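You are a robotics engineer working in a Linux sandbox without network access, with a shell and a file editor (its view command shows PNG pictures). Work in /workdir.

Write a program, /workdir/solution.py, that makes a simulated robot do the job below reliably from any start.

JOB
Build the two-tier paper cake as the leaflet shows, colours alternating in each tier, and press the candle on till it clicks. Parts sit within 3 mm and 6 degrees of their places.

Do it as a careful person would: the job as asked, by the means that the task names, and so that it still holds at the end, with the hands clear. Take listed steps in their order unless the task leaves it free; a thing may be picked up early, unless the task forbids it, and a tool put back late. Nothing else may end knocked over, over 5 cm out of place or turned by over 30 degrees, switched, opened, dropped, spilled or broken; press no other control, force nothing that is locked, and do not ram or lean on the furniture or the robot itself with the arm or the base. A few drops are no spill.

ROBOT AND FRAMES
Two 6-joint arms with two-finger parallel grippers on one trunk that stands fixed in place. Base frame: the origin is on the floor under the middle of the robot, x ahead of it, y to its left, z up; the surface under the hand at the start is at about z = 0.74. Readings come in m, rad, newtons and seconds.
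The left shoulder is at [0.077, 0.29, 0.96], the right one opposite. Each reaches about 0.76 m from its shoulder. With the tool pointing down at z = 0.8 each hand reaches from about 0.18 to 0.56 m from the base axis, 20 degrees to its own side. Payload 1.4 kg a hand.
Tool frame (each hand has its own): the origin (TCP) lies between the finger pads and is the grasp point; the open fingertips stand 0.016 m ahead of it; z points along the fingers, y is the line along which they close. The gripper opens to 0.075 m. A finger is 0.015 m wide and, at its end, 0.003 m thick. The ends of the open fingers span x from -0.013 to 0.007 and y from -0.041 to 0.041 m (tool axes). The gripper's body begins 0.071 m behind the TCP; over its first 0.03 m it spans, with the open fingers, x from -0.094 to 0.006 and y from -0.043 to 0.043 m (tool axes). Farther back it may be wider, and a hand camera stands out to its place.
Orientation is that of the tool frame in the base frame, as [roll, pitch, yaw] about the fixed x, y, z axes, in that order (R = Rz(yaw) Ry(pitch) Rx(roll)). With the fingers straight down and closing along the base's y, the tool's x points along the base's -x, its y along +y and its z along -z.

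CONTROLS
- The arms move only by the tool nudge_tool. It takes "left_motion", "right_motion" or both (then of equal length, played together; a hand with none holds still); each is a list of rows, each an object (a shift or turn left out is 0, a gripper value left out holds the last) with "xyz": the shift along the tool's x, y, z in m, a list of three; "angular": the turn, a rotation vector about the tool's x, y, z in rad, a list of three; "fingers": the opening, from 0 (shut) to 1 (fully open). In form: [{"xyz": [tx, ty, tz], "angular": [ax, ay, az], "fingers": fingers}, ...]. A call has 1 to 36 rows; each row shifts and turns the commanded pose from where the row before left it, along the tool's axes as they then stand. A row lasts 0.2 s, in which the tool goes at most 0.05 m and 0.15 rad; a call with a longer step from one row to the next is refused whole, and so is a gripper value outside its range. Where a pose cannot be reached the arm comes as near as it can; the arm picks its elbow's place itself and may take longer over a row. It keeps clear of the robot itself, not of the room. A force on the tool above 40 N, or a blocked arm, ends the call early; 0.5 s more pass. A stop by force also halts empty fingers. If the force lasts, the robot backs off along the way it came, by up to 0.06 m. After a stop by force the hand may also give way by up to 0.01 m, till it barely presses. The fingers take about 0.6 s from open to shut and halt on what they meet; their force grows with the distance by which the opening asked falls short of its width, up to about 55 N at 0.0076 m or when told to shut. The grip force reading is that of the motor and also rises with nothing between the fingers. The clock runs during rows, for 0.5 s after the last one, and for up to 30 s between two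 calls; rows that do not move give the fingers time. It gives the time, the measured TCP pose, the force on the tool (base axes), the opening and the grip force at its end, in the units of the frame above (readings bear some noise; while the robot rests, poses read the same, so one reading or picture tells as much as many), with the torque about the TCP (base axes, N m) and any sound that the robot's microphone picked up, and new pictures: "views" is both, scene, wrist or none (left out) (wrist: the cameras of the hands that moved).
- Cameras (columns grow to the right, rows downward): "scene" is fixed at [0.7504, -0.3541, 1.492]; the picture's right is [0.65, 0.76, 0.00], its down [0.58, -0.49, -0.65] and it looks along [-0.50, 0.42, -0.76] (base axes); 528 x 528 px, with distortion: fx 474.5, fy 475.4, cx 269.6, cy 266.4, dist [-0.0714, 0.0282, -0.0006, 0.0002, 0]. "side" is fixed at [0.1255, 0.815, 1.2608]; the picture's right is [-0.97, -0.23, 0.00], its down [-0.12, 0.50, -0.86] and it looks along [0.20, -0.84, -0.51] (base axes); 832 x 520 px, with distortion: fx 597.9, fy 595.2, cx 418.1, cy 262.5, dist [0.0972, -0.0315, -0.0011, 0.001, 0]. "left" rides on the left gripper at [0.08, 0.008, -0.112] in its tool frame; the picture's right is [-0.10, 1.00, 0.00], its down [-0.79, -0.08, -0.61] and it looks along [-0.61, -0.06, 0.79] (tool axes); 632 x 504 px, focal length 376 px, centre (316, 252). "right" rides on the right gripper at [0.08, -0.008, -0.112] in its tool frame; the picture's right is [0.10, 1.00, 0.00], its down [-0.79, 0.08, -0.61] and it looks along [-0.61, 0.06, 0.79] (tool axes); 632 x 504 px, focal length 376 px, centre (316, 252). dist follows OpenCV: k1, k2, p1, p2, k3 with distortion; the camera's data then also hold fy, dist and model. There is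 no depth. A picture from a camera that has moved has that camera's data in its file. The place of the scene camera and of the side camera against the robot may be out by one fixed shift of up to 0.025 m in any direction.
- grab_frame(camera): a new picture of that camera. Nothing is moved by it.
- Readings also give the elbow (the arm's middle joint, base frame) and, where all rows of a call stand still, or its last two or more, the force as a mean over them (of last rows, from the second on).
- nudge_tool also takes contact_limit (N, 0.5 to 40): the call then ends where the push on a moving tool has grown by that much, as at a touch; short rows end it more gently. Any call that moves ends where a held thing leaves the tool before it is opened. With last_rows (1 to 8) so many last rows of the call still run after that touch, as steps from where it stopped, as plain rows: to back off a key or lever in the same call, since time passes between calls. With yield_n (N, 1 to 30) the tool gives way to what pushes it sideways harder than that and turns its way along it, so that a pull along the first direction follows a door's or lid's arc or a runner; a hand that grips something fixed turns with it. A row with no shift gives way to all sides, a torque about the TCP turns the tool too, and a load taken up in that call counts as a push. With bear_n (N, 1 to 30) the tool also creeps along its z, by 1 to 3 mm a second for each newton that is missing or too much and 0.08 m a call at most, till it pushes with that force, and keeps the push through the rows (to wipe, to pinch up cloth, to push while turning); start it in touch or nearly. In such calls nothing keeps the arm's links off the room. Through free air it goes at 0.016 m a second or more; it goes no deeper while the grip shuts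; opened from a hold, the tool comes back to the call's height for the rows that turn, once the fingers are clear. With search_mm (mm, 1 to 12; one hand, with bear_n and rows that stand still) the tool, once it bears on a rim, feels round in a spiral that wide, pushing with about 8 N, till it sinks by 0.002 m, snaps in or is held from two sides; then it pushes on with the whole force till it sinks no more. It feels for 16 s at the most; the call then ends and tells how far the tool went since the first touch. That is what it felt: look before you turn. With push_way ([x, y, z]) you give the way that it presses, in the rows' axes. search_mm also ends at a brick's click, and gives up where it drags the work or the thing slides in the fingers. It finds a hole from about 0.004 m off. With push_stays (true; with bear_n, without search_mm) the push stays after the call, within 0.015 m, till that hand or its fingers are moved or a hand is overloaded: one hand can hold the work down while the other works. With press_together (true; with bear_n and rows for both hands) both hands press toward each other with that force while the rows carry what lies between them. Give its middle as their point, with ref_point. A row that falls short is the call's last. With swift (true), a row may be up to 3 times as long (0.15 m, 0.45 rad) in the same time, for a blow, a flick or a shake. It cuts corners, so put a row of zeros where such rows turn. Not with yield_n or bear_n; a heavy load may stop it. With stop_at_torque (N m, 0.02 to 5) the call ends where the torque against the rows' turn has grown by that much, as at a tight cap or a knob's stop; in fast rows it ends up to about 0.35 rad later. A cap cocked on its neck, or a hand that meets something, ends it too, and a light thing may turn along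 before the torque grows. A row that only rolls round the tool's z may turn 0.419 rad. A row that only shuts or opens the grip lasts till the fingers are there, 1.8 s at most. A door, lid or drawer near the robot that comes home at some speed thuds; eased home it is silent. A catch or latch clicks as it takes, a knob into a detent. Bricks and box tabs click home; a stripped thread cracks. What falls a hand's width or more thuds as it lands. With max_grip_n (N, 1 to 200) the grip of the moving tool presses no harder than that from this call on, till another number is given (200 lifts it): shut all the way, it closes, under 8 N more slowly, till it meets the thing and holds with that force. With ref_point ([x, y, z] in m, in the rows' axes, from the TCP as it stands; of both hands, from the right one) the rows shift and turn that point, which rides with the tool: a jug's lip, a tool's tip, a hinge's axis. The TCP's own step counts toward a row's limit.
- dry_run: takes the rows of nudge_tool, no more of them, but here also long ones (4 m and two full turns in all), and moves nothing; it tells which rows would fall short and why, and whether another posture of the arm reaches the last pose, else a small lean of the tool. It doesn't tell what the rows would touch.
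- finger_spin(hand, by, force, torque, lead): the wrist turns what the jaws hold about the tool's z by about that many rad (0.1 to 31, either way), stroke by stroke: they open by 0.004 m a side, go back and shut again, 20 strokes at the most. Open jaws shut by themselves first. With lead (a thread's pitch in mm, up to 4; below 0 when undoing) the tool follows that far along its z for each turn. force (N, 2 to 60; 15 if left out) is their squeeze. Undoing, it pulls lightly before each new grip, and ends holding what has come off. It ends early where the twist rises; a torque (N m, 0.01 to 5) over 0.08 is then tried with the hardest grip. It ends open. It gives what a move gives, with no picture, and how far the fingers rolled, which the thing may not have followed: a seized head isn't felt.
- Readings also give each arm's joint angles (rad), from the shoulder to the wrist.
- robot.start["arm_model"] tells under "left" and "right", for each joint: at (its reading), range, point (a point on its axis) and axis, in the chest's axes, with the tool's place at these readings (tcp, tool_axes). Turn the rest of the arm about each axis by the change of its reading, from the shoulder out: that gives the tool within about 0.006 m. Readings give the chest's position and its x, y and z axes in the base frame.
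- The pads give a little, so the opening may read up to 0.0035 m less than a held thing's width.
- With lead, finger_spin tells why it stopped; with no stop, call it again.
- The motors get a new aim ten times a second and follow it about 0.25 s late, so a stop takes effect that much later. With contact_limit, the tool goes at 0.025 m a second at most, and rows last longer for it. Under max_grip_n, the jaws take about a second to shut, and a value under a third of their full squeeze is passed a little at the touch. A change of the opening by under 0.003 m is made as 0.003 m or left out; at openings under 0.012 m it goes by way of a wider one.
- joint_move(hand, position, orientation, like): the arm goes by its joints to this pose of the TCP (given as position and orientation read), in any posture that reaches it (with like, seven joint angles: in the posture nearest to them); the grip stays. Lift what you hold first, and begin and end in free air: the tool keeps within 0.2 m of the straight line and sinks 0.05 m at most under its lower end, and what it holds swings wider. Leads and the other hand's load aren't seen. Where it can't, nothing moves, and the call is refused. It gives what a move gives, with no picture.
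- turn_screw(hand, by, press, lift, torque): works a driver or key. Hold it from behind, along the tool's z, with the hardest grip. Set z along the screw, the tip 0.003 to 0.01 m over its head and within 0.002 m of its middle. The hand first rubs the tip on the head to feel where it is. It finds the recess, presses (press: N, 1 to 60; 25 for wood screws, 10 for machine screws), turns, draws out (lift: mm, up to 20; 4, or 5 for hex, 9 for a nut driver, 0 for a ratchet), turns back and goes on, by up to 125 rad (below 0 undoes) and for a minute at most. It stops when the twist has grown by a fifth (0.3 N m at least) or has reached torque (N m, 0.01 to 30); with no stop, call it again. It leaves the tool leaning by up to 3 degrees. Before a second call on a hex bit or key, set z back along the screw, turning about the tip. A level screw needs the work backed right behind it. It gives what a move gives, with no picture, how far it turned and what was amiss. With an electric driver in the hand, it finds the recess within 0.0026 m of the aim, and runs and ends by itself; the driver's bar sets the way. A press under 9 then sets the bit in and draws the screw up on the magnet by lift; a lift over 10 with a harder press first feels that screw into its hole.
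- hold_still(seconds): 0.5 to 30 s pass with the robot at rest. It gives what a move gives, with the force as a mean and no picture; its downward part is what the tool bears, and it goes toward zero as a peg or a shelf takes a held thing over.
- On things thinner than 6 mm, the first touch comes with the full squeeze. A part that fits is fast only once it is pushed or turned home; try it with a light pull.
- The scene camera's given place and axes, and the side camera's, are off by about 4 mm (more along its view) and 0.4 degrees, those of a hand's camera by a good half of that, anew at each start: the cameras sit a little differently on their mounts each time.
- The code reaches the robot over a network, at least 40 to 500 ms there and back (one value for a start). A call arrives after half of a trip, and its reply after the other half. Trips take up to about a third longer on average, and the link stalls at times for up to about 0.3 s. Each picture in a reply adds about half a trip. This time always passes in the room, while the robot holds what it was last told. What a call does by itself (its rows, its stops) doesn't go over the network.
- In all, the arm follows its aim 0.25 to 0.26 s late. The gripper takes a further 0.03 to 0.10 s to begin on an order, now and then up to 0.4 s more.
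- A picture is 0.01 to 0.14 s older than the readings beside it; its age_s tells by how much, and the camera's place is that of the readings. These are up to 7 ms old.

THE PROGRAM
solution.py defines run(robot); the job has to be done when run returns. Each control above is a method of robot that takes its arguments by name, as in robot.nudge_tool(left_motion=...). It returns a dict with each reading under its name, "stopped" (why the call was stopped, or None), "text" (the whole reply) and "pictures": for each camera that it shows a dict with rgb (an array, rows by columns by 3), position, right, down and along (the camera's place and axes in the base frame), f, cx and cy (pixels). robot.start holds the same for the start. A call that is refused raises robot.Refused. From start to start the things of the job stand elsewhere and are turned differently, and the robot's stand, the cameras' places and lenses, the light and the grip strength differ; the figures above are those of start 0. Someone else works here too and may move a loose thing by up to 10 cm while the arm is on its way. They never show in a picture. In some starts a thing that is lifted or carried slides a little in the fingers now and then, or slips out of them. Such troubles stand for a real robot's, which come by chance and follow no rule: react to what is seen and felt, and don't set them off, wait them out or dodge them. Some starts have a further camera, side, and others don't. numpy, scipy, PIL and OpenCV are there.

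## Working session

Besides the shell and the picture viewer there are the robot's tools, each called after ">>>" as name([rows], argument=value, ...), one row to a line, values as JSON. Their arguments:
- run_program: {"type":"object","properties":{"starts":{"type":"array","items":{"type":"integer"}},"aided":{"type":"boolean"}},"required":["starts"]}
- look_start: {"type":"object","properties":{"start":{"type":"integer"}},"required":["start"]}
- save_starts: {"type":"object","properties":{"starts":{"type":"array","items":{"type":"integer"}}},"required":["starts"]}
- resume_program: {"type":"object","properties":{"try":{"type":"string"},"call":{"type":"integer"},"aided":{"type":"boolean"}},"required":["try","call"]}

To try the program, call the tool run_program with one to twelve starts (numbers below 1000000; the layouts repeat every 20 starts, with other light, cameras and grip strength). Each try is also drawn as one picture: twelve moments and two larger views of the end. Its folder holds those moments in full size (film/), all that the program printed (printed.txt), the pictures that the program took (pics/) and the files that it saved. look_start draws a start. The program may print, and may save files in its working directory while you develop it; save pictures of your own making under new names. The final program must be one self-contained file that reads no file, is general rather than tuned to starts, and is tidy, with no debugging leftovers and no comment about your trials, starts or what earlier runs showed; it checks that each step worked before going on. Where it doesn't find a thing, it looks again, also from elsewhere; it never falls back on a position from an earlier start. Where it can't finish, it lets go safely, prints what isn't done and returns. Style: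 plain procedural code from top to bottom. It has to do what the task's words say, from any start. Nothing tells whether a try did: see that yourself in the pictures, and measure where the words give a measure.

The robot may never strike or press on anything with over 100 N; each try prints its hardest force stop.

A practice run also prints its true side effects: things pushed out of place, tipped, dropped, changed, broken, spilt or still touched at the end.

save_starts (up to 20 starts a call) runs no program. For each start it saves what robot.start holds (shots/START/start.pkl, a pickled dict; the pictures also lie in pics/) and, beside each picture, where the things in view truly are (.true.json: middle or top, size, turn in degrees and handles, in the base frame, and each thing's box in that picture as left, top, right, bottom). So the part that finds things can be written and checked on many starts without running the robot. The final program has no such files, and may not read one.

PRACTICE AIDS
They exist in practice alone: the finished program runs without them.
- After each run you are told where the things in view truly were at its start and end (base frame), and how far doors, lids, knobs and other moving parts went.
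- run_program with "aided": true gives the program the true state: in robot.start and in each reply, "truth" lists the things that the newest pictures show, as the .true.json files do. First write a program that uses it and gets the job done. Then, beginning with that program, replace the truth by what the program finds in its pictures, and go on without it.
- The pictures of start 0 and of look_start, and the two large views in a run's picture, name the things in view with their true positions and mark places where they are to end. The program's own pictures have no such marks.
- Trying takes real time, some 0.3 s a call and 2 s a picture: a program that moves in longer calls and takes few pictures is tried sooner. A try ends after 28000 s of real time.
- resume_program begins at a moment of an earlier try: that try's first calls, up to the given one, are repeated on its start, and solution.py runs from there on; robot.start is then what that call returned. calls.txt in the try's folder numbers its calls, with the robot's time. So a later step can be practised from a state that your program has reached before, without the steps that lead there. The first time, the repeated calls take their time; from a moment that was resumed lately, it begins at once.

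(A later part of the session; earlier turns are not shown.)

```bash
cd /workdir && cat src/p5*.py src/p6*.py
```

```text
# ---------------------------------------------------------------- moving

POINTING_DOWN = np.diag([-1.0, 1.0, -1.0])
PARKED = {"left": (250, 440, 960), "right": (250, -360, 960)}
FULL_GAP = 75.0
# The front edge (x, z) of the slab on which the arms stand, and of the box round it that the robot keeps out of.
SLAB, KEEP_OUT = np.array([160.0, 865.0]), np.array([145.0, 880.0])


def tool_pose(place, yaw=0.0, lean=0.0):
    """The fingers point down, leaning away from the camera's side."""
    return frame(place, rotation(yaw * UP) @ rotation((0, -lean, 0)) @ POINTING_DOWN)


def within_range(hand, joints):
    limits = state[hand]["range"]
    return np.clip(joints, limits[:, 0] + 0.04, limits[:, 1] - 0.04)


def anchor(hand):
    """Give the arm a known aim at the place where it stands."""
    arm, robot = state[hand], state["robot"]
    arm["command"] = chain(arm, within_range(hand, joints_now(hand)) + arm["lead"])[0]
    try:
        state["reply"] = robot.joint_move(
            hand=hand, position=(arm["command"][:3, 3] / 1000).tolist(),
            orientation=Rotation.from_matrix(arm["command"][:3, :3]).as_euler("xyz").tolist())
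    except robot.Refused:
        arm["command"] = read_pose(state["reply"], hand)


def rows_to(command, goal, reach=48.0, swing=0.145):
    """Rows of nudge_tool from one aim to another, rounded as the robot takes them, and the aim that they end at."""
    start, step, rows = command, inv(command) @ goal, []
    count = int(max(norm(step[:3, 3]) / reach, norm(rotation_vector(step)) / swing)) + 1
    for i in range(count):
        step = inv(command) @ between(start, goal, (i + 1) / count)
        shift, turn = step[:3, 3].round(1), rotation_vector(step).round(4)
        rows.append({"xyz": (shift / 1000).tolist(), "angular": turn.tolist()})
        command = command @ frame(shift, turn)
    return rows, command


def drive(hand, aims, gap=None, **options):
    """Play joint aims, a row for each. False if the call was cut short; an error if the held part is gone."""
    arm, rows, held = state[hand], [], held_by(hand)
    for joints in aims:
        more, arm["command"] = rows_to(arm["command"], chain(arm, joints)[0])
        rows += more
    if gap is not None:
        rows[0]["fingers"] = min(gap / FULL_GAP, 1.0)
    for first in range(0, len(rows), 36):
        reply = state["reply"] = state["robot"].nudge_tool(**{hand + "_motion": rows[first:first + 36]}, **options)
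        state["clicked"] |= "snap" in reply["text"] or "click" in reply["text"]
        short = reply["stopped"] or "out of reach" in reply["text"]
        if short:
            anchor(hand)
        if held and gap_now(hand) < 0.6 * MODELS[held["kind"]]["width"]:
            raise RuntimeError(f"the {held['kind']} part slipped out of the fingers")
        if short:
            return False
    return True


def follow(hand, path, gap=None, free=True):
    """Lead the joints along a path, each aimed ahead by its friction, which moves in free air refine.

    The elbow goes down slowly: driven faster than it would sink, it hangs in its backlash, unseen by the readings.
    """
    arm, aims, last = state[hand], [], joints_now(hand)
    for joints in path:
        way = np.clip((joints - last) / 0.001, -1, 1)
        steps = np.linspace(last, joints, int(max(joints[2] - last[2], 0) / 0.06) + 2)[1:]
        aims += list(steps + arm["lead"] + friction_at(arm, joints) * way)
        last = joints
    done = drive(hand, aims + 2 * aims[-1:] + [last + arm["lead"]], gap)
    if done and free:
        lag = np.clip(last - joints_now(hand), -0.012, 0.012) * (abs(way) == 1)
        arm["lead"] = np.clip(arm["lead"] + 0.25 * lag, LEAD - 0.6 * FRICTION, LEAD + 0.6 * FRICTION)
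        arm["friction"] = np.clip(arm["friction"] + 0.15 * lag * way, 0.6 * FRICTION, 1.4 * FRICTION)
    return done


def straight_path(hand, start, goal, step):
    count = int(max(norm(goal[:3, 3] - start[:3, 3]) / step, norm(rotation_vector(inv(start) @ goal)) / 0.08)) + 1
    return [within_range(hand, joints_for(state[hand], between(start, goal, (i + 1) / count))[0]) for i in range(count)]


def glide(hand, goal, step=8.0, gap=None, free=True):
    return follow(hand, straight_path(hand, tool_now(hand), goal, step), gap, free)


def lift(hand, height):
    glide(hand, shifted(tool_now(hand), height * UP), 10)


def settle(hand, goal, point=NONE, level=0.6, upward=1.2):
    """Push the joints through their friction until a point of the tool is where goal has it."""
    arm, push = state[hand], np.zeros(6)
    for _ in range(7):
        joints = joints_now(hand)
        tool, twists = true_tool(arm, joints)
        miss = carried(goal, point) - carried(tool, point)
        turn = rotation_vector(goal @ inv(tool))
        error = within_range(hand, joints_for(arm, goal)[0]) - joints
        if abs(miss[2]) < upward and norm(turn) < 0.014 and norm(miss[:2]) < 2.5:
            if norm(miss[:2]) < level:
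                return True
            slopes = (twists[:3] - skew(carried(tool, point)) @ twists[3:])[:2, 3:5]
            error = np.r_[0, 0, 0, np.linalg.solve(slopes.T @ slopes + 900 * np.eye(2), slopes.T @ miss[:2]), 0]
        error[abs(error) < 0.001] = 0
        again = push * error > 0
        push = np.where(again, push + np.sign(error) * np.maximum(abs(error), 0.15 * FRICTION),
                        0.7 * friction_at(arm, joints) * np.sign(error))
        push = np.clip(push, -2.2 * FRICTION, 2.2 * FRICTION)
        rest = joints + arm["lead"] + error
        if not drive(hand, 3 * [rest + push] + [rest]):
            break
    return False


def press(hand, goal, point, forces):
    """Aim for goal and beyond, so that the soft joints push a point of the tool straight down with each force."""
    arm = state[hand]
    joints = within_range(hand, joints_for(arm, goal)[0])
    twists = true_tool(arm, joints)[1][:, :6]
    lifts = twists[2] - skew(carried(goal, point))[2] @ twists[3:]
    return drive(hand, [joints + arm["lead"] - lifts * force / STIFFNESS for force in forces])


def look(hand):
    """Take in a picture. If nothing in it is in its place, first let the arm come to rest."""
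    robot = state["robot"]
    view = study(hand, robot.grab_frame(camera=hand)["pictures"][hand], False)
    if view is None:
        state["reply"] = robot.hold_still(seconds=1.5)
        view = study(hand, robot.grab_frame(camera=hand)["pictures"][hand])
    return view


def look_holding(hand):
    follow_held(look(hand), held_by(hand))


def set_fingers(hand, gap, **options):
    return drive(hand, 6 * [model_joints(state[hand], state[hand]["command"])[0]], gap, **options)


def held_by(hand):
    return next((part for part in state["parts"] if part["hand"] == hand), None)


def obstacles(hand, skip=None):
    """Upright cylinders round all that is in the way of a hand: x, y, top and radius."""
    rows = [(0, 0, TRAY_HEIGHT - 6, 2000)] + [(*state[side]["points"][0, :2], 1020, 48) for side in HANDS]
    rows += [(*PARKED[side][:2], 1020, 90) for side in HANDS if hand not in (side, None)]
    for part in known_parts():
        model = MODELS[part["kind"]]
        if part is skip or part["hand"]:
            continue
        if lies(part):
            rows.append((*(middle_of(part) + model["size"] * UP), max(model["size"], 40)))
        else:
            rows += [(*carried(part["pose"], (x, 0, top)), radius) for x, radius, top in model["bulk"]]
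    return np.array(rows)


def clearance(points, cylinders):
    """How far points stay from the cylinders and from the robot's own slab."""
    aside = norm(points[:, None, :2] - cylinders[:, :2], axis=2) - cylinders[:, 3]
    return min(np.maximum(aside, points[:, None, 2] - cylinders[:, 2]).min(), (points[:, ::2] - SLAB).max(1).min())


def passes(hand, path):
    """Ask the robot whether its arm would stay clear of its own body along a path of joints."""
    arm, rows, command, last = state[hand], [], state[hand]["command"], joints_now(hand)
    for joints in path:
        for step in np.linspace(last, joints, int(abs(joints - last).max() / 0.8) + 2)[1:]:
            more, command = rows_to(command, chain(arm, step)[0], 1000, 3)
            rows += more
        last = joints
    try:
        return "meet" not in state["robot"].dry_run(**{hand + "_motion": rows})["text"]
    except state["robot"].Refused:
        return False


def route(hand, goal, points, bulge):
    """Joints that lead up, across and down to goal, as low as all that stands between allows."""
    arm, start, cylinders = state[hand], tool_now(hand), obstacles(hand)
    for height in max(start[2, 3], goal[2, 3]) + np.arange(0, 200, 10):
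        tops = [shifted(pose, (bulge * (pose[0, 3] < 320), 0, height - pose[2, 3])) for pose in (start, goal)]
        a, b = (within_range(hand, joints_for(arm, pose)[0]) for pose in tops)
        count = int(max(norm(tops[0] - tops[1]) / 24, abs(b - a).max() / 0.085)) + 2
        across = [a + (b - a) * share for share in (1 - np.cos(np.linspace(0, np.pi, count + 1)[1:])) / 2]
        if all(clearance(carried(true_tool(arm, joints)[0], points), cylinders) > 16 for joints in across):
            break
    corners = [shifted(pose, (height - pose[2, 3]) * UP) for pose in (start, goal)]
    legs = [(start, corners[0]), (corners[0], tops[0]), (tops[1], corners[1]), (corners[1], goal)]
    paths = [straight_path(hand, *leg, 15) if norm(leg[0] - leg[1]) > 1 else [] for leg in legs]
    return paths[0] + paths[1] + across + paths[2] + paths[3]


def travel(hand, goal, gap=None):
    """Go to goal over all obstacles, swinging wide where the robot's own body is in the way."""
    held, points = held_by(hand), gripper_points(gap or gap_now(hand))
    if held:
        points = np.vstack([points, carried(held["pose"], MODELS[held["kind"]]["edges"][::2, :3])])
    for bulge in (0, 40, 90):
        path = route(hand, goal, points, bulge)
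        inner = [joints for joints in path[3:-2] if chain(state[hand], joints)[0][0, 3] < 320]
        if not inner or passes(hand, path[3:-2:len(path) // 20 + 1]):
            break
    return follow(hand, path, gap)


def park(hand):
    travel(hand, tool_pose(PARKED[hand]))


def nearer_hand(place):
    return "left" if place[1] > -20 else "right"


def use(hand):
    """Take the other hand out of the way."""
    if state["working"] not in (hand, None):
        park(state["working"])
    state["working"] = hand


# ---------------------------------------------------------------- choosing grasps

LEANS = DEGREE * np.array([-33, -26, -18, -9, 0, 9, 18, 26, 33, 39, 45])
SPINS = DEGREE * np.arange(0, 360, 15)
OPEN_BY = 16.0
# Balls round the hand, as the robot keeps them from its slab: place in the tool frame and radius.
HAND_BALLS = np.array([(0, 0, -25, 48), (-30, 0, -100, 85)])


def grasp_of(model, spin, lean):
    """The tool in the frame of a part, its pads on the upright cylinder by which that is held."""
    turn = tool_pose(NONE, spin, lean)[:3, :3]
    pad, tips = turn @ (0.5, 0, 9), np.array([(6.8, 0, 15.8), (-5.8, 0, 15.8)]) @ turn[2]
    return frame(model["grip"] - (pad[0], pad[1], tips.min()), turn)


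def hover_of(tool, rise):
    """The tool drawn back to where its camera sees what lies at the grasp."""
    return shifted(tool, np.r_[-min(rise, 50) * tool[:2, 2], rise])


def toward_leaflet(points):
    """How far points reach beyond the tray's far rim, behind which the leaflet leans back."""
    a, b = sorted(cv2.boxPoints(cv2.minAreaRect(state["tray"])), key=lambda corner: -corner[0])[:2]
    outward = np.array([abs(b[1] - a[1]), (a[0] - b[0]) * np.sign(b[1] - a[1])]) / norm(b - a)
    return ((points[:, :2] - a) @ outward - 0.5 * (points[:, 2] - TRAY_HEIGHT)).max()


def tool_cost(arm, tool, rise, points, cylinders):
    """How awkward it is to have the tool, with these points on it, at a pose and by rise above it."""
    high, short = joints_for(arm, shifted(tool, rise * UP))
    if short > 0 or high[2] < LEAST_ELBOW or joint_room(arm, high) < 0.07:
        return np.inf
    low = joints_for(arm, tool)[0]
    room, clear = min(joint_room(arm, high), joint_room(arm, low)), clearance(carried(tool, points), cylinders)
    if room < 0.07 or clear < 4:
        return np.inf
    balls = carried(tool, HAND_BALLS[:, :3])[:, ::2]
    from_slab = (norm(np.maximum(balls - KEEP_OUT, 0), axis=1) - HAND_BALLS[:, 3]).min()
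    blind = carried(tool, arm["mount"][:3, 3])[0] < SLAB[0]
    tight = np.maximum([1 - room / 0.35, 1 - (high[2] - LEAST_ELBOW) / 0.4, (low[2] - 2.35) / 0.2, 2 - clear / 5,
                        1 - from_slab / 15, toward_leaflet(carried(tool, points)) / 20 - 0.5], 0)
    return (np.arccos(min(-tool[2, 2], 1)) / 0.6) ** 2 + tight @ tight + 0.02 * abs(high[5]) + 0.4 * blind


def grasp_costs(hand, part, pose, rise):
    """For each lean and spin, how awkward it is to hold the part at pose and by rise above it."""
    arm, model = state[hand], MODELS[part["kind"]]
    if norm((carried(pose, model["grip"]) - arm["points"][0])[:2]) > 700:
        return np.full((len(LEANS), len(SPINS)), np.inf)
    points, cylinders = gripper_points(model["width"] + OPEN_BY), obstacles(hand, part)
    cylinders = cylinders[norm(cylinders[:, :2] - pose[:2, 3], axis=1) - cylinders[:, 3] < 260]
    return np.array([[tool_cost(arm, pose @ grasp_of(model, spin, lean), rise, points, cylinders) for spin in SPINS]
                     for lean in LEANS])


def turned(part, pose, steps):
    """The pose turned about the part's grip by so many spins."""
    grip = MODELS[part["kind"]]["grip"]
    return pose @ frame(grip, steps * SPINS[1] * UP) @ frame(-grip)


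def best_way(hand, part, there, goal, here, seat=None):
    """The cheapest single grasp, given its costs there at the part and here at goal. A round part may turn."""
    turns = range(len(SPINS) if MODELS[part["kind"]]["round"] else 1)
    costs = np.array([there + np.roll(here, -steps, 1) for steps in turns])
    steps, row, column = np.unravel_index(costs.argmin(), costs.shape)
    goal = turned(part, goal, steps)
    return {"cost": costs.min() + 0.3 * (hand != state["working"]), "hand": hand, "part": part, "seat": seat,
            "source": part["pose"], "goal": goal, "spin": SPINS[column], "width": MODELS[part["kind"]]["width"],
            "grasp": grasp_of(MODELS[part["kind"]], SPINS[column], LEANS[row]),
            "ends": [(part["pose"], there, row, column), (goal, here, row, (column + steps) % len(SPINS))]}


def cheapest(ways):
    return min(ways, key=lambda way: way["cost"])


def reaches(hand, tool):
    """Ask the robot whether the tool may come down to a pose that lies near it."""
    if tool[0, 3] > 330:
        return True
    use(hand)
    poses = [shifted(start, (110 * (start[0, 3] < 330), 0, 60)) for start in (tool_now(hand), tool)]
    poses += [shifted(tool, shift) for shift in ((-4, 0, 70), (-6, 0, 35), (-6, 0, -4))]
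    return passes(hand, [within_range(hand, joints_for(state[hand], pose)[0]) for pose in poses])


def allowed(way):
    """Whether the robot reaches both ends of a carry. If not, that grasp is struck out."""
    for pose, costs, row, column in way["ends"]:
        if not reaches(way["hand"], pose @ way["grasp"]):
            costs[max(row - 1, 0):row + 2, (column + np.arange(-1, 2)) % len(SPINS)] += 0.3
            costs[row, column] = np.inf
            return False
    return True


def free_spots(part):
    """A few places on the tray, handy for both arms, with room for the part whichever way it is turned."""
    model, cylinders, tray = MODELS[part["kind"]], obstacles(None, part)[1:], state["tray"]
    radius = norm(model["edges"][:, :2] - model["middle"][:2], axis=1).max()
    shoulders = np.array([state[hand]["points"][0, :2] for hand in HANDS])
    spots = [np.array([x, y, TRAY_HEIGHT]) for x in range(260, 660, 10) for y in range(-350, 480, 10)
             if cv2.pointPolygonTest(tray, (x, y), True) > radius + 2]
    chosen = []
    for spot in sorted(spots, key=lambda place: abs(norm(place[:2] - shoulders, axis=1) - 370).max()):
        if clearance(spot[None], cylinders) > radius + 6 and all(norm(spot - other) > 70 for other in chosen):
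            chosen.append(spot)
    return chosen[:3]


def rests_of(part, spins):
    """Poses in which the part could stand for a while, turned by each of the spins."""
    model = MODELS[part["kind"]]
    return [frame(spot, (heading(pose_of(part)) + spin) * UP) @ frame((-model["middle"][0], 0, model.get("stub", 0)))
            for spot in free_spots(part) for spin in spins]


def stopovers(part):
    """Such poses, each with the costs of the grasps there."""
    rests = rests_of(part, SPINS[::24 if MODELS[part["kind"]]["round"] else 3])
    return [(rest, {hand: grasp_costs(hand, part, rest, 50) for hand in HANDS}) for rest in rests]


def rest_for(way):
    """Where to set down a part that found no seat: where it came from, unless that suits its hold too badly."""
    hand, part = way["hand"], way["part"]
    points, cylinders = gripper_points(MODELS[part["kind"]]["width"] + OPEN_BY), obstacles(hand)
    rests = [way["source"]] * (not part["fell"]) + rests_of(part, SPINS) or [way["source"]]
    costs = [tool_cost(state[hand], rest @ inv(part["pose"]), 30, points, cylinders) + (rest is not way["source"])
             for rest in rests]
    return rests[np.argmin(costs)]


def askew(part):
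    """Whether a part may not stand level on the tray's floor: it has fallen, or it is off the tray."""
    return part["fell"] or cv2.pointPolygonTest(state["tray"], middle_of(part)[:2], True) < 0


def relay(part, there, rest, costs, goal, here):
    """The best way to set a part down at rest, counting what it costs to take it on from there."""
    way = cheapest(best_way(hand, part, there[hand], rest, costs[hand]) for hand in HANDS)
    onward = cheapest(best_way(hand, part, costs[hand], goal, here[hand]) for hand in HANDS)
    return {**way, "cost": way["cost"] + onward["cost"] + 2}


def way_in_place(part, higher=0.0):
    """A grasp, if there is one, on a part that is only to be slid or turned where it stands."""
    pose = part["pose"]
    costs = {hand: grasp_costs(hand, part, shifted(pose, higher * UP), 50) + part["failed"][hand] for hand in HANDS}
    for _ in range(30):
        way = cheapest(best_way(hand, part, costs[hand], pose, costs[hand], part["seat"]) for hand in HANDS)
        way["grasp"] = shifted(way["grasp"], higher * UP)
        if way["cost"] < np.inf and allowed(way):
            return way
    return None


def way_out(part):
    """A short carry, by the very edge of the fingers, for a part whose grip is too near the slab for more."""
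    spin = -heading(part["pose"])
    grasp = shifted(grasp_of(MODELS[part["kind"]], spin, -26 * DEGREE), 7 * rotation(spin * UP)[:, 0])
    return {"hand": nearer_hand(middle_of(part)), "part": part, "seat": None, "source": part["pose"],
            "goal": part["pose"], "spin": spin, "grasp": grasp, "width": MODELS[part["kind"]]["width"]}


def holds_of(part):
    """Ways to grip a part that lies: from the side by its rose or shaft, or across the two corners of a wedge."""
    model = MODELS[part["kind"]]
    grip = {"grip": np.maximum(model["grip"], 28 * UP)}
    holds = [(grasp_of(grip, spin, lean), spin, model["width"])
             for spin in SPINS for lean in DEGREE * np.arange(-30, 91, 10)]
    if "corner" in model:
        x, half = model["corner"]
        holds += [(tool_pose((x, 0, model["height"] / 2), spin, lean) @ frame(-8 * UP), spin, 2 * half)
                  for spin in (0, np.pi) for lean in SPINS]
    return [{"hand": hand, "part": part, "seat": None, "source": part["pose"], "grasp": grasp, "spin": spin,
             "width": width} for hand in HANDS for grasp, spin, width in holds]


def cost_at(way, pose):
    points = gripper_points(min(way["width"] + OPEN_BY, FULL_GAP))
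    return tool_cost(state[way["hand"]], pose @ way["grasp"], 50, points, obstacles(way["hand"], way["part"]))


def way_upright(part):
    """A carry that sets a lying part on a free spot, tipped as far as can be toward standing."""
    model, picks, ways = MODELS[part["kind"]], [], []
    for way in holds_of(part):
        if (part["pose"] @ way["grasp"])[2, 2] < -0.6:
            leans = [lean for lean in LEANS[[0, 2, 4, 6, 8, 10]]]
            turns = sorted((tool_pose(NONE, 0, lean) @ inv(way["grasp"]) for lean in leans), key=tilt)
            cost = cost_at(way, part["pose"]) + part["failed"][way["hand"]][round(way["spin"] / SPINS[1])]
            picks += [{**way, "goal": turn, "cost": cost + 8 * max(tilt(turn) - 0.3, 0)} for turn in turns[:2]]
    spots = free_spots(part)
    for way in sorted(picks, key=lambda pick: pick["cost"])[:12]:
        points = carried(way["goal"], np.vstack([model["edges"][:, :3], model["grip"] + 11 * UP]))
        foot = frame(-np.r_[carried(way["goal"], model["middle"])[:2], points[:, 2].min()])
        goals = [frame(spot, spin * UP) @ foot @ way["goal"] for spot in spots for spin in SPINS[::2]]
        ways += [{**way, "goal": goal, "cost": way["cost"] + cost_at(way, goal)} for goal in goals]
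    for way in sorted(ways, key=lambda other: other["cost"])[:40]:
        if way["cost"] < np.inf and all(reaches(way["hand"], way[end] @ way["grasp"]) for end in ("source", "goal")):
            return way
    return None


def plan(parts, seats):
    """The next carry of one of these like parts: to a seat or, if it needs a better grasp first, to a free spot."""
    if any(lies(part) for part in parts):
        return way_upright(next(part for part in parts if lies(part)))
    kind, stops = parts[0]["kind"], {}
    model, goals = MODELS[kind], [seat_pose(kind, seat) for seat in seats]
    there = [{hand: grasp_costs(hand, part, part["pose"], 50) + part["failed"][hand] for hand in HANDS}
             for part in parts]
    here = [{hand: grasp_costs(hand, parts[0], goal @ frame((0.6 * model["aside"], 0, 0)), model["rise"])
             for hand in HANDS} for goal in goals]
    for _ in range(150):
        direct = [[cheapest(best_way(hand, part, costs[hand], goal, here[j][hand], seats[j]) for hand in HANDS)
                   for j, goal in enumerate(goals)] for part, costs in zip(parts, there)]
        table = np.array([[min(way["cost"], 12) for way in row] for row in direct])
        pairs = list(zip(*linear_sum_assignment(table)))
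        ways = [{**direct[i][j], "cost": direct[i][j]["cost"] + 4 * askew(parts[i])} for i, j in pairs]
        if cheapest(ways)["cost"] > 3.5:
            for i, j in pairs:
                stops[i] = stops.get(i) or stopovers(parts[i])
                ways += [relay(parts[i], there[i], rest, costs, goals[j], here[j]) for rest, costs in stops[i]]
        way = cheapest(ways)
        if way["cost"] == np.inf:
            break
        if allowed(way):
            return way
    return next((way_out(part) for part in parts if carried(part["pose"], model["grip"])[0] < SLAB[0] + 30), None)
```

```bash
cd /workdir && cat src/p7*.py | head -330
```

```text
# ---------------------------------------------------------------- the cake

SEATS = {"pink": (0, 90, 180, 270), "brown": (45, 135, 225, 315), "board": (0,),
         "yellow": (30, 150, 270), "white": (90, 210, 330), "candle": (0,)}
DOWEL_TOP = 117.5
NEAT = 0.6


def only(kind):
    return state["parts"][KIT.index(kind)]


def seated(kinds=SEATS):
    return [part for part in state["parts"] if part["kind"] in kinds and part["seat"] is not None]


def cake():
    return [only("drum")] + seated()


def base_of(kind):
    return only("drum" if kind in LARGE + ("board",) else "board")


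def phase_of(tier, seat=None):
    """How a tier is turned, going by the wedges beside a seat or else by all of its wedges."""
    mates = [part for part in seated(tier) if part["seat"] != seat]
    beside = [part for part in mates if seat is not None and abs(wrapped((part["seat"] - seat) * DEGREE)) < 1.1]
    if not mates:
        return state["phase"] if tier == LARGE else phase_of(LARGE)
    spans = [carried(part["pose"], 1.2 * MODELS[part["kind"]]["middle"]) - base_of(tier[0])["pose"][:3, 3]
             for part in beside or mates]
    angles = [np.arctan2(span[1], span[0]) - part["seat"] * DEGREE for span, part in zip(spans, beside or mates)]
    return np.angle(np.exp(1j * np.array(angles)).sum())


def seat_pose(kind, seat, whole_tier=False):
    """Where a part belongs."""
    base = base_of(kind)
    model = MODELS[base["kind"]]
    if MODELS[kind]["round"]:
        height = carried(base["pose"], model["hub"] * UP)[2]
        return frame(np.r_[carried(only("drum")["pose"], DOWEL_TOP * UP)[:2], height])
    tier, outward = (LARGE, 0.9) if kind in LARGE else (SMALL, -0.2)
    angle = phase_of(tier, None if whole_tier else seat) + seat * DEGREE
    return frame(carried(base["pose"], model["floor"] * UP), angle * UP) @ frame((outward, 0, 0))


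def offset_of(part, goal):
    """How far a part's middle lies from where goal has it, in the axes of goal, and how far it is turned."""
    shift = carried(inv(goal), middle_of(part)) - MODELS[part["kind"]]["middle"]
    return shift, turn_between(part["kind"], goal, pose_of(part))


def shake_cake(shift):
    """Allow that a touch has shifted the drum with all that is on it, and turned the board."""
    loosen_level(cake(), shift, shift / 100)
    if seated(SMALL):
        loosen_level(seated(("board",) + SMALL), 0.1 * shift, shift / 25)


def shake_tier(kind):
    """Allow that a wedge of this kind has pushed the others of its tier."""
    shake_cake(0.5)
    for mate in seated(LARGE if kind in LARGE else SMALL):
        loosen_level([mate], 0.6, 0.01)


def floor_height(kind):
    """How high a part of this kind stands when it is on the cake."""
    drum, board = MODELS["drum"], MODELS["board"]
    above_board = board["floor"] if kind in SMALL else board["hub"] if kind == "candle" else 0
    return TRAY_HEIGHT + (drum["floor"] if kind in LARGE else drum["hub"] + above_board)


def attach(hand, part, pose):
    """Note that the fingers have closed on a part that had this pose in the tool frame."""
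    model = MODELS[part["kind"]]
    part.update(hand=hand, seat=None, looks=None)
    put(part, shifted(pose, (0, -carried(pose, model["grip"] + 6 * UP)[1], 0)))
    loosen([part], pads_of(part), (0.5, 0.25, 0.5, 0.008, 0.008, 0.02))


def detach(part, height):
    """Note that a part has been let go, to stand level at this height."""
    pose, middle = pose_of(part), MODELS[part["kind"]]["middle"]
    part.update(hand=None, fell=False)
    put(part, frame(np.r_[carried(pose, middle)[:2], height + middle[2]], heading(pose) * UP) @ frame(-middle))
    loosen_level([part], 1.0, 0.03, *((3, 0.08) if "stub" in MODELS[part["kind"]] else ()))
    if part["kind"] in ("board", "candle") and part["seat"] is not None:
        tie_to_dowel(part)


def tie_to_dowel(part):
    """A part that is threaded on the dowel shares the drum's axis."""
    drum = only("drum")
    put(part, frame(np.r_[drum["pose"][:2, 3], floor_height(part["kind"])]))
    link = np.eye(SIZE)
    link[part["columns"], drum["columns"]] = adjoint(inv(centre_of(part)) @ centre_of(drum))
    state["spread"] = link @ state["spread"] @ link.T
    loosen_level([part], 0.25, 0)


# ---------------------------------------------------------------- finding

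MIDDLE = [(410, 80), (540, 80), (260, 80)]
SURVEY = [(330, 270), (470, 270), (330, -150), (470, -150), (220, -120), (220, 300), (600, -120), (600, 270),
          (280, 450), (450, 450), (280, -310), (450, -310)]
VIEWS_OF_FALLEN = [(0.9, 0.5), (0, -0.4), (-0.9, 0.5), (0, 0.1)]
VIEWS_OF_CAKE = [(0.4, -0.1), (-0.4, 0.35), (0.8, 0.35), (-0.8, 0.1)]


def look_at(place, distance=350.0, hand=None, twist=0.0, best_lean=-0.1):
    """Look down on a place of the table, with the nearer hand if none is named."""
    hand = hand or nearer_hand(place)
    arm, target, stands = state[hand], np.r_[place[:2], TRAY_HEIGHT], []
    out = target - arm["points"][0]
    for lean in np.arange(-0.5, 0.8, 0.1):
        tool = tool_pose(NONE, 0.6 * np.arctan2(out[1], out[0]) + twist, lean)
        tool = shifted(tool, target - carried(tool, arm["mount"][:3, 3] + distance * np.array([-0.34, 0, 0.94])))
        too_near = max(250 - tool[0, 3], 0)
        tool[0, 3] += too_near
        joints = joints_for(arm, tool)[0]
        if joints[2] > LEAST_ELBOW and joint_room(arm, joints) > 0.06:
            stands.append((abs(lean - best_lean) + too_near / 100, tool))
    if not stands:
        return None
    use(hand)
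    travel(hand, min(stands, key=lambda stand: stand[0])[1], None if held_by(hand) else FULL_GAP)
    return look(hand)


def link_arms():
    """Show the drum to each hand from two sides: it has no look-alike, so it ties their views together."""
    drum = only("drum")
    for hand in HANDS[::-1]:
        views = 0
        for place, twist in zip(MIDDLE + SURVEY, 8 * [0.4, -0.4]):
            look_at(place if drum["doubt"] else middle_of(drum), 330, hand, twist)
            views += (drum["match"] or 0) > GOOD_MATCH
            if views == 2:
                break
        else:
            return False
    state["linked"] = True
    return True


def recentre():
    """Pictures fix only how things lie to one another: shift all so that the hands are, on average, as read."""
    shift = np.zeros(3)
    for arm in (state[hand] for hand in HANDS):
        joints = model_joints(arm, tool_pose((380, arm["points"][0, 1] / 2, 800)))[0]
        shift[:2] += (chain(arm, joints)[0] - true_tool(arm, joints)[0])[:2, 3] / 2
    for hand in HANDS:
        state[hand]["errors"][STAND][:3] += shift
    for part in known_parts():
        part["pose"] = shifted(part["pose"], shift)
    state["tray"] += shift[:2]


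def grid(xs, ys, zs):
    return np.array(np.meshgrid(xs, ys, zs)).reshape(3, -1).T


def look_round(part, place):
    """See a suspect place from several sides, and try whether the lost part lies there in any attitude."""
    views = []
    for twist, lean in VIEWS_OF_FALLEN:
        view = look_at(place, 250, twist=twist, best_lean=lean)
        if not part["doubt"]:
            return
        views += [view] * (view is not None)
    if len(views) > 1:
        span = np.arange(-60, 61, 6)
        place = strangest(views, part["kind"], place + grid(span, span, np.arange(0, 90, 6)))[1]
        place_best(views, part, attitudes(views, part["kind"], place), (3, 3, 3, 0.1, 0.1, 0.1))
        part["fell"] |= not part["doubt"]


def search(parts):
    """Look from one place after another until all of these parts are found, or one that has fallen."""
    last_seen = [middle_of(part) for part in parts if part["doubt"] and part["pose"] is not None]
    for distance, twist in ((350, 0), (270, 0.5), (300, -0.5)):
        spots = grid(np.arange(170, 720, 8), np.arange(-400, 560, 8), TRAY_HEIGHT + 20)
        for place in last_seen + MIDDLE[:1] + SURVEY + MIDDLE:
            lost = [part for part in parts if part["doubt"]]
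            if not lost or any(part["fell"] and not part["doubt"] for part in parts):
                return
            view = look_at(place, distance, twist=twist)
            if view and lost[0]["doubt"] and (last_seen or twist) and lost[0]["kind"] != "drum":
                score, spot = strangest([view], lost[0]["kind"], spots)
                if score > 0.6:
                    look_round(lost[0], spot)
                    spots = spots[norm(spots - spot, axis=1) > 40]


# ---------------------------------------------------------------- handling

def let_go(hand, height):
    """Open the fingers, rise, and see where the part stands."""
    part = held_by(hand)
    detach(part, height)
    set_fingers(hand, gap_now(hand) + 14)
    lift(hand, 65 if part["kind"] == "candle" else 45)
    look(hand)


def clear_of_slab(part, pose):
    """The pose, drawn out from under the robot's slab."""
    nearest = carried(pose, MODELS[part["kind"]]["edges"][:, :3])[:, 0].min()
    return shifted(pose, (max(SLAB[0] + 17 - nearest, 0), 0, 0))


def stays_put(way):
    """Look again whether the part is still where the carry was planned for."""
    look(way["hand"])
    shift, turn = offset_of(way["part"], way["source"])
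    return not way["part"]["doubt"] and norm(shift) < 12 and turn < 0.25


def close_on(way):
    """Close the fingers on a part's grip and give its pose in the tool frame. None if it has moved or is missed."""
    hand, part, grasp = way["hand"], way["part"], way["grasp"]
    model = MODELS[part["kind"]]
    just_above = (model["bulk"][:, 2].max() - model["grip"][2] + 6) * UP
    if lies(part):
        just_above = -35 * (part["pose"] @ grasp)[:3, 2]
    use(hand)
    travel(hand, hover_of(part["pose"] @ grasp, max(50, just_above[2] + 15)), way["width"] + OPEN_BY)
    loosen_level([part], 1.5, 0.03, *((5, 0.08) if askew(part) else ()))
    if not stays_put(way) or part["match"] is None:
        return None
    glide(hand, shifted(part["pose"] @ grasp, just_above), 6)
    if not stays_put(way):
        return None
    settle(hand, shifted(part["pose"] @ grasp, just_above), NONE, 2.5, 5)
    glide(hand, part["pose"] @ grasp, 6)
    if not stays_put(way) or (tool_now(hand) - part["pose"] @ grasp)[2, 3] > 9:
        return None
    settle(hand, part["pose"] @ grasp, NONE, 1.2, 1.3)
    pose = inv(tool_now(hand)) @ part["pose"]
    if norm((pose @ grasp)[:3, 3]) > 4.5:
        return None
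    set_fingers(hand, 0, max_grip_n=10)
    if abs(gap_now(hand) - way["width"]) > 3.5:
        loosen_level([part], 4, 0.1)
        return None
    return pose


def pick_up(way):
    """Grip a part and lift it. False if that did not work."""
    hand, part, pose = way["hand"], way["part"], close_on(way)
    if pose is None:
        return False
    attach(hand, part, pose)
    look_holding(hand)
    place = pose_of(part)
    drawn = clear_of_slab(part, place)
    if norm(drawn - place) > 1:
        bring(hand, shifted(place, 9 * UP), 3)
        bring(hand, shifted(drawn, 11 * UP), 4)
    bring(hand, shifted(drawn, 20 * UP), 6)
    return True


def back_off(way):
    """Let go and rise with no part set in place, and count it against that grasp."""
    hand, part = way["hand"], way["part"]
    if part["hand"]:
        detach(part, TRAY_HEIGHT)
        part.update(doubt=True, fell=True)
    set_fingers(hand, way["width"] + OPEN_BY)
    lift(hand, 50)
    look(hand)
    part["failed"][hand] += 0.5 * (1 + np.cos(SPINS - way["spin"]))


def tool_for(part, pose):
    """The tool's pose that gives the held part this pose, and the point of the tool at the part's foot.

    A part that has swung in the fingers may put that out of reach; it is then tipped about its foot.
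    """
    arm, tool = state[part["hand"]], pose @ inv(part["pose"])
    foot = carried(part["pose"], MODELS[part["kind"]]["middle"] * (1, 1, 0))
    pivot = frame(carried(tool, foot))
    axis = np.cross(pivot[:3, 3] - arm["points"][0], UP)
    for _ in range(20):
        if joints_for(arm, tool)[0][2] < LEAST_ELBOW - 0.03:
            tool = pivot @ frame(NONE, 0.5 * DEGREE * axis / norm(axis)) @ inv(pivot) @ tool
    return tool, foot


def bring(hand, pose, step=8.0, free=True):
    glide(hand, tool_for(held_by(hand), pose)[0], step, free=free)


def hold_at(hand, pose, level, upward):
    return settle(hand, *tool_for(held_by(hand), pose), level, upward)


def set_down(hand, rest):
    """Stand the held part at a free place."""
    rest = clear_of_slab(held_by(hand), rest)
    travel(hand, tool_for(held_by(hand), shifted(rest, 60 * UP))[0])
    look_holding(hand)
    bring(hand, shifted(rest, 10 * UP))
    look(hand)
    bring(hand, shifted(rest, -UP), 3, False)
    let_go(hand, TRAY_HEIGHT + MODELS[held_by(hand)["kind"]].get("stub", 0))


def cake_stays(hand, tool):
    """Take the tool to a pose over the cake. False if the cake is not where it was."""
    use(hand)
    travel(hand, tool)
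    before = middle_of(only("drum"))
    shake_cake(1.0)
    (look_holding if held_by(hand) else look)(hand)
    return not only("drum")["doubt"] and norm(middle_of(only("drum")) - before) < 15


def has_swung(way):
    """Whether the held part has turned so far between the pads that it has to be gripped anew."""
    return norm(rotation_vector(way["part"]["pose"] @ way["grasp"])) > 0.33


def outer_rise(part, goal):
    """How far the outer end of a wedge is above where goal has it."""
```

```bash
cd /workdir && cat src/p7*.py | tail -n +331
```

```text
    return carried(inv(goal) @ pose_of(part), MODELS[part["kind"]]["middle"] * (2, 1, 0))[2]


def seat_wedge(way):
    """Lower a wedge beside its seat, slide it in toward the hub over the rim, and set it down."""
    hand, part, kind = way["hand"], way["part"], way["part"]["kind"]
    model, base = MODELS[kind], MODELS[base_of(kind)["kind"]]
    over_rim = base["rim"] - base["floor"] + 5

    def goal(outward, upward):
        return seat_pose(kind, way["seat"]) @ frame((outward, 0, upward))

    if not cake_stays(hand, tool_for(part, goal(model["aside"], model["rise"]))[0]):
        return False
    for inward, slack in ((0.8, 2.2), (1.4, 2.2), (2.2, 3), (3.2, 3)):
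        bring(hand, goal(model["aside"], model["height"] + 6), 6, False)
        look_holding(hand)
        if has_swung(way):
            break
        hold_at(hand, goal(model["aside"], model["height"] + 6), 1.5, 3)
        bring(hand, goal(model["aside"] - 2, over_rim + 9), 6)
        if offset_of(part, goal(0, over_rim + 9))[0][2] > 5.5:
            continue
        bring(hand, goal(-inward, over_rim), 2.5, False)
        shake_cake(0.5)
        look(hand)
        hold_at(hand, goal(-inward, over_rim), 0.8, 2)
        bring(hand, goal(-inward, -1.5), 3, False)
        shake_tier(kind)
        look(hand)
        if outer_rise(part, goal(0, 0)) < slack:
            if norm(offset_of(part, goal(0, 0))[0][:2]) > 0.9:
                hold_at(hand, goal(0, 0), 0.5, 2)
                shake_cake(1.0)
            part["seat"] = way["seat"]
            let_go(hand, floor_height(kind))
            return True
    lift(hand, 50)
    return False


def trim(way):
    """Take a seated wedge by its rose and slide it to its place."""
    hand, part, pose = way["hand"], way["part"], close_on(way)
    if pose is None:
        back_off(way)
        return
    attach(hand, part, pose)
    look_holding(hand)
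    hold_at(hand, seat_pose(part["kind"], way["seat"], True), 0.4, 2)
    shake_tier(part["kind"])
    part["seat"] = way["seat"]
    let_go(hand, floor_height(part["kind"]))


def over_dowel(way, height, aside=NONE):
    """The pose of a round part at a height over the dowel's tip."""
    tip = carried(only("drum")["pose"], DOWEL_TOP * UP)
    return frame(tip + height * UP + aside, heading(way["goal"]) * UP)


def thread(way):
    """Bring the hole of the held part over the dowel and lower it until the dowel is in. False if it stays out."""
    hand, part = way["hand"], way["part"]
    if not cake_stays(hand, tool_for(part, over_dowel(way, MODELS[part["kind"]]["hover"]))[0]):
        return False
    for aside in np.vstack([NONE, NONE, 1.5 * spokes(4), 2.8 * spokes(7)]):
        bring(hand, over_dowel(way, 3, aside), 4)
        for _ in range(3):
            look_holding(hand)
            if norm((inv(over_dowel(way, 3, aside)) @ pose_of(part))[:2, 3]) < 0.5:
                break
            hold_at(hand, over_dowel(way, 3, aside), 0.4, 1.5)
        bring(hand, over_dowel(way, -9, aside), 2, False)
        shake_cake(0.3)
        look_holding(hand)
        if has_swung(way):
            break
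        if offset_of(part, over_dowel(way, 0))[0][2] < -2.5:
            return True
    lift(hand, 25)
    return False


def shows_on_cake(part):
    """Whether a threaded part is seen where it belongs, from one side or another."""
    for twist, lean in VIEWS_OF_CAKE:
        if (part["match"] or 0) > FAIR_MATCH:
            break
        shake_cake(1.0)
        look_at(middle_of(only("drum")), 290, twist=twist, best_lean=lean)
    return (part["match"] or 0) > FAIR_MATCH


def seat_board(way):
    """Thread the board on the dowel, let it down onto the lower tier, and see from above that it lies there."""
    hand, part = way["hand"], way["part"]
    if not thread(way):
        return False
    for depth, slack in ((1, 3), (6, 3), (14, 5)):
        bring(hand, over_dowel(way, MODELS["drum"]["hub"] - DOWEL_TOP - depth), 4, False)
        shake_cake(1.0)
        look_holding(hand)
        if pose_of(part)[2, 3] < floor_height("board") + slack:
            part["seat"] = 0
            let_go(hand, floor_height("board"))
            if not shows_on_cake(part):
                part.update(seat=None, doubt=True, fell=True)
            return True
    bring(hand, over_dowel(way, 20), 4, False)
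    return False


def seat_candle(way):
    """Set the candle on the dowel and press harder step by step until it clicks."""
    hand, part = way["hand"], way["part"]
    if not thread(way):
        return False
    set_fingers(hand, 0, max_grip_n=200)
    tool, foot = tool_for(part, over_dowel(way, floor_height("candle") - TRAY_HEIGHT - DOWEL_TOP))
    for force in range(4, 40, 4):
        if state["clicked"] or not press(hand, tool, foot, [force - 2] + 4 * [force]):
            break
    press(hand, tool, foot, np.linspace(force, 0, 6))
    look_holding(hand)
    if not state["clicked"] and pose_of(part)[2, 3] > floor_height("candle") + 1.5:
        bring(hand, over_dowel(way, 20), 4, False)
        return False
    part["seat"] = 0
    let_go(hand, floor_height("candle"))
    return True


def carry(way):
    """Do one planned carry; a part that finds no seat goes back to where it came from."""
    hand, part = way["hand"], way["part"]
    try:
        if part["seat"] is not None:
            trim(way)
        elif not pick_up(way):
            back_off(way)
        elif way["seat"] is None:
            set_down(hand, way["goal"])
        elif not {"board": seat_board, "candle": seat_candle}.get(part["kind"], seat_wedge)(way):
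            set_down(hand, rest_for(way))
    except state["robot"].Refused:
        anchor(hand)
        if part["hand"]:
            set_down(hand, rest_for(way))
        raise
    except RuntimeError as slip:
        print(slip)
        back_off(way)


def twist_of_tiers():
    """How far the upper tier has to turn to stand to the lower one as in the leaflet."""
    return wrapped(phase_of(LARGE) - phase_of(SMALL))


def turn_board(higher):
    """Take the board by the top of its tube, above the wedges, and turn the upper tier right."""
    board = only("board")
    way = way_in_place(board, higher)
    if way is None:
        return
    if close_on(way) is not None:
        turn = board["pose"] @ frame(NONE, twist_of_tiers() * UP) @ inv(board["pose"])
        glide(way["hand"], turn @ tool_now(way["hand"]), free=False)
        for part in seated(SMALL):
            part["pose"] = turn @ part["pose"]
    shake_cake(1.5)
    back_off(way)


def misfit(part):
    """How badly a part sits on the cake: 1 is the limit, and under NEAT it is left alone."""
    shift, turn = offset_of(part, seat_pose(part["kind"], part["seat"], True))
    return max(norm(shift) / 2.8, turn / (5.5 * DEGREE)) + part["doubt"]


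def on_cake(part):
    return norm((middle_of(part) - middle_of(only("drum")))[:2]) < MODELS["drum"]["size"]


def worst_of(tier, limit):
    """Look over a tier, from several sides if need be. Give the wedge that sits worst, if that is beyond limit."""
    for twist, lean in VIEWS_OF_CAKE:
        for part in seated(tier):
            loosen_level([part], 0.7, 0.015)
        look_at(middle_of(only("drum")), 290, twist=twist, best_lean=lean)
        worst = max(seated(tier), key=misfit)
        if misfit(worst) < limit:
            return None
        if twist < 0 and not worst["doubt"]:
            break
    return worst


def inspect(tier, limit):
    """Slide the wedges of a tier right. One that stays amiss gives up its seat, to be set anew."""
    for _ in range(5):
        part = worst_of(tier, limit)
        if part is None or part["fixes"] >= (4 if misfit(part) > 1 else 2):
            return
        part["fixes"] += 1
        way = None if part["doubt"] or part["fixes"] > 2 else way_in_place(part)
        if way:
            carry(way)
        elif misfit(part) > 1:
            part.update(seat=None, fell=part["doubt"])
        if part["seat"] is None:
            return


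def next_kind():
    return next((kind for kind in SEATS if len(seated([kind])) < len(SEATS[kind])), None)


def build():
    """Seat the parts in the leaflet's order. Give the reason if that can't go on."""
    if not link_arms():
        return "the drum was not found"
    recentre()
    search(state["parts"])
    state["phase"] = np.angle(sum(np.exp(4j * heading(part["pose"])) for part in known_parts()
                                  if part["kind"] in LARGE)) / 4
    most = tries = turns = 0
    while next_kind():
        kind, tries = next_kind(), 1 if len(seated()) > most else tries + 1
        most = max(most, len(seated()))
        if tries > 10:
            return f"the {kind} part could not be set in its place"
        if kind == "candle" and abs(twist_of_tiers()) > 2.5 * DEGREE and turns < 3:
            turn_board(7 + 3 * turns)
            inspect(SMALL, NEAT)
            turns += 1
            continue
        parts = [part for part in state["parts"] if part["kind"] == kind and part["seat"] is None]
        seats = [seat for seat in SEATS[kind] if seat not in [part["seat"] for part in seated([kind])]]
        recentre()
        search([only("drum")])
        search(parts)
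        parts = [part for part in parts if not part["doubt"]]
        if not parts or only("drum")["doubt"]:
            return f"the {'drum' if parts else kind + ' part'} was not found"
        way = plan([part for part in parts if part["fell"] or on_cake(part)] or parts, seats)
        if way is None:
            for part in parts:
                part.update(doubt=True, failed=dict.fromkeys(HANDS, 0.0))
            continue
        # The board will hide the cake from the camera, so the empty hand first takes its bearings from there.
        if kind == "board" and way["seat"] is not None:
            if not cake_stays(way["hand"], over_dowel(way, MODELS[kind]["hover"]) @ way["grasp"]):
                continue
        carry(way)
        tier = SMALL if seated(["board"]) else LARGE
        if next_kind() != kind and kind != "board":
            inspect(tier, NEAT)
        elif any(misfit(part) > 1 for part in seated(tier)):
            inspect(tier, 1)
    return None


def run(robot):
    state.update(robot=robot, working=None, linked=False, clicked=False)
    start_filter(robot.start)
    for hand in HANDS:
        study(hand, robot.start["pictures"][hand])
    try:
        for hand in HANDS:
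            anchor(hand)
            park(hand)
        trouble = build()
        use(None)
    except robot.Refused as refusal:
        trouble = f"a move was refused: {refusal}"
    missing = [part["kind"] for part in state["parts"][1:] if part["seat"] is None]
    crooked = [part["kind"] for part in seated() if misfit(part) > 1 and not part["doubt"]]
    if trouble:
        print(f"Not done, as {trouble}. Not on the cake: {', '.join(missing)}.")
    elif crooked:
        print(f"The cake is built, but these parts may not sit right: {', '.join(crooked)}.")
    else:
        print("The cake is built and the candle is on.")
```

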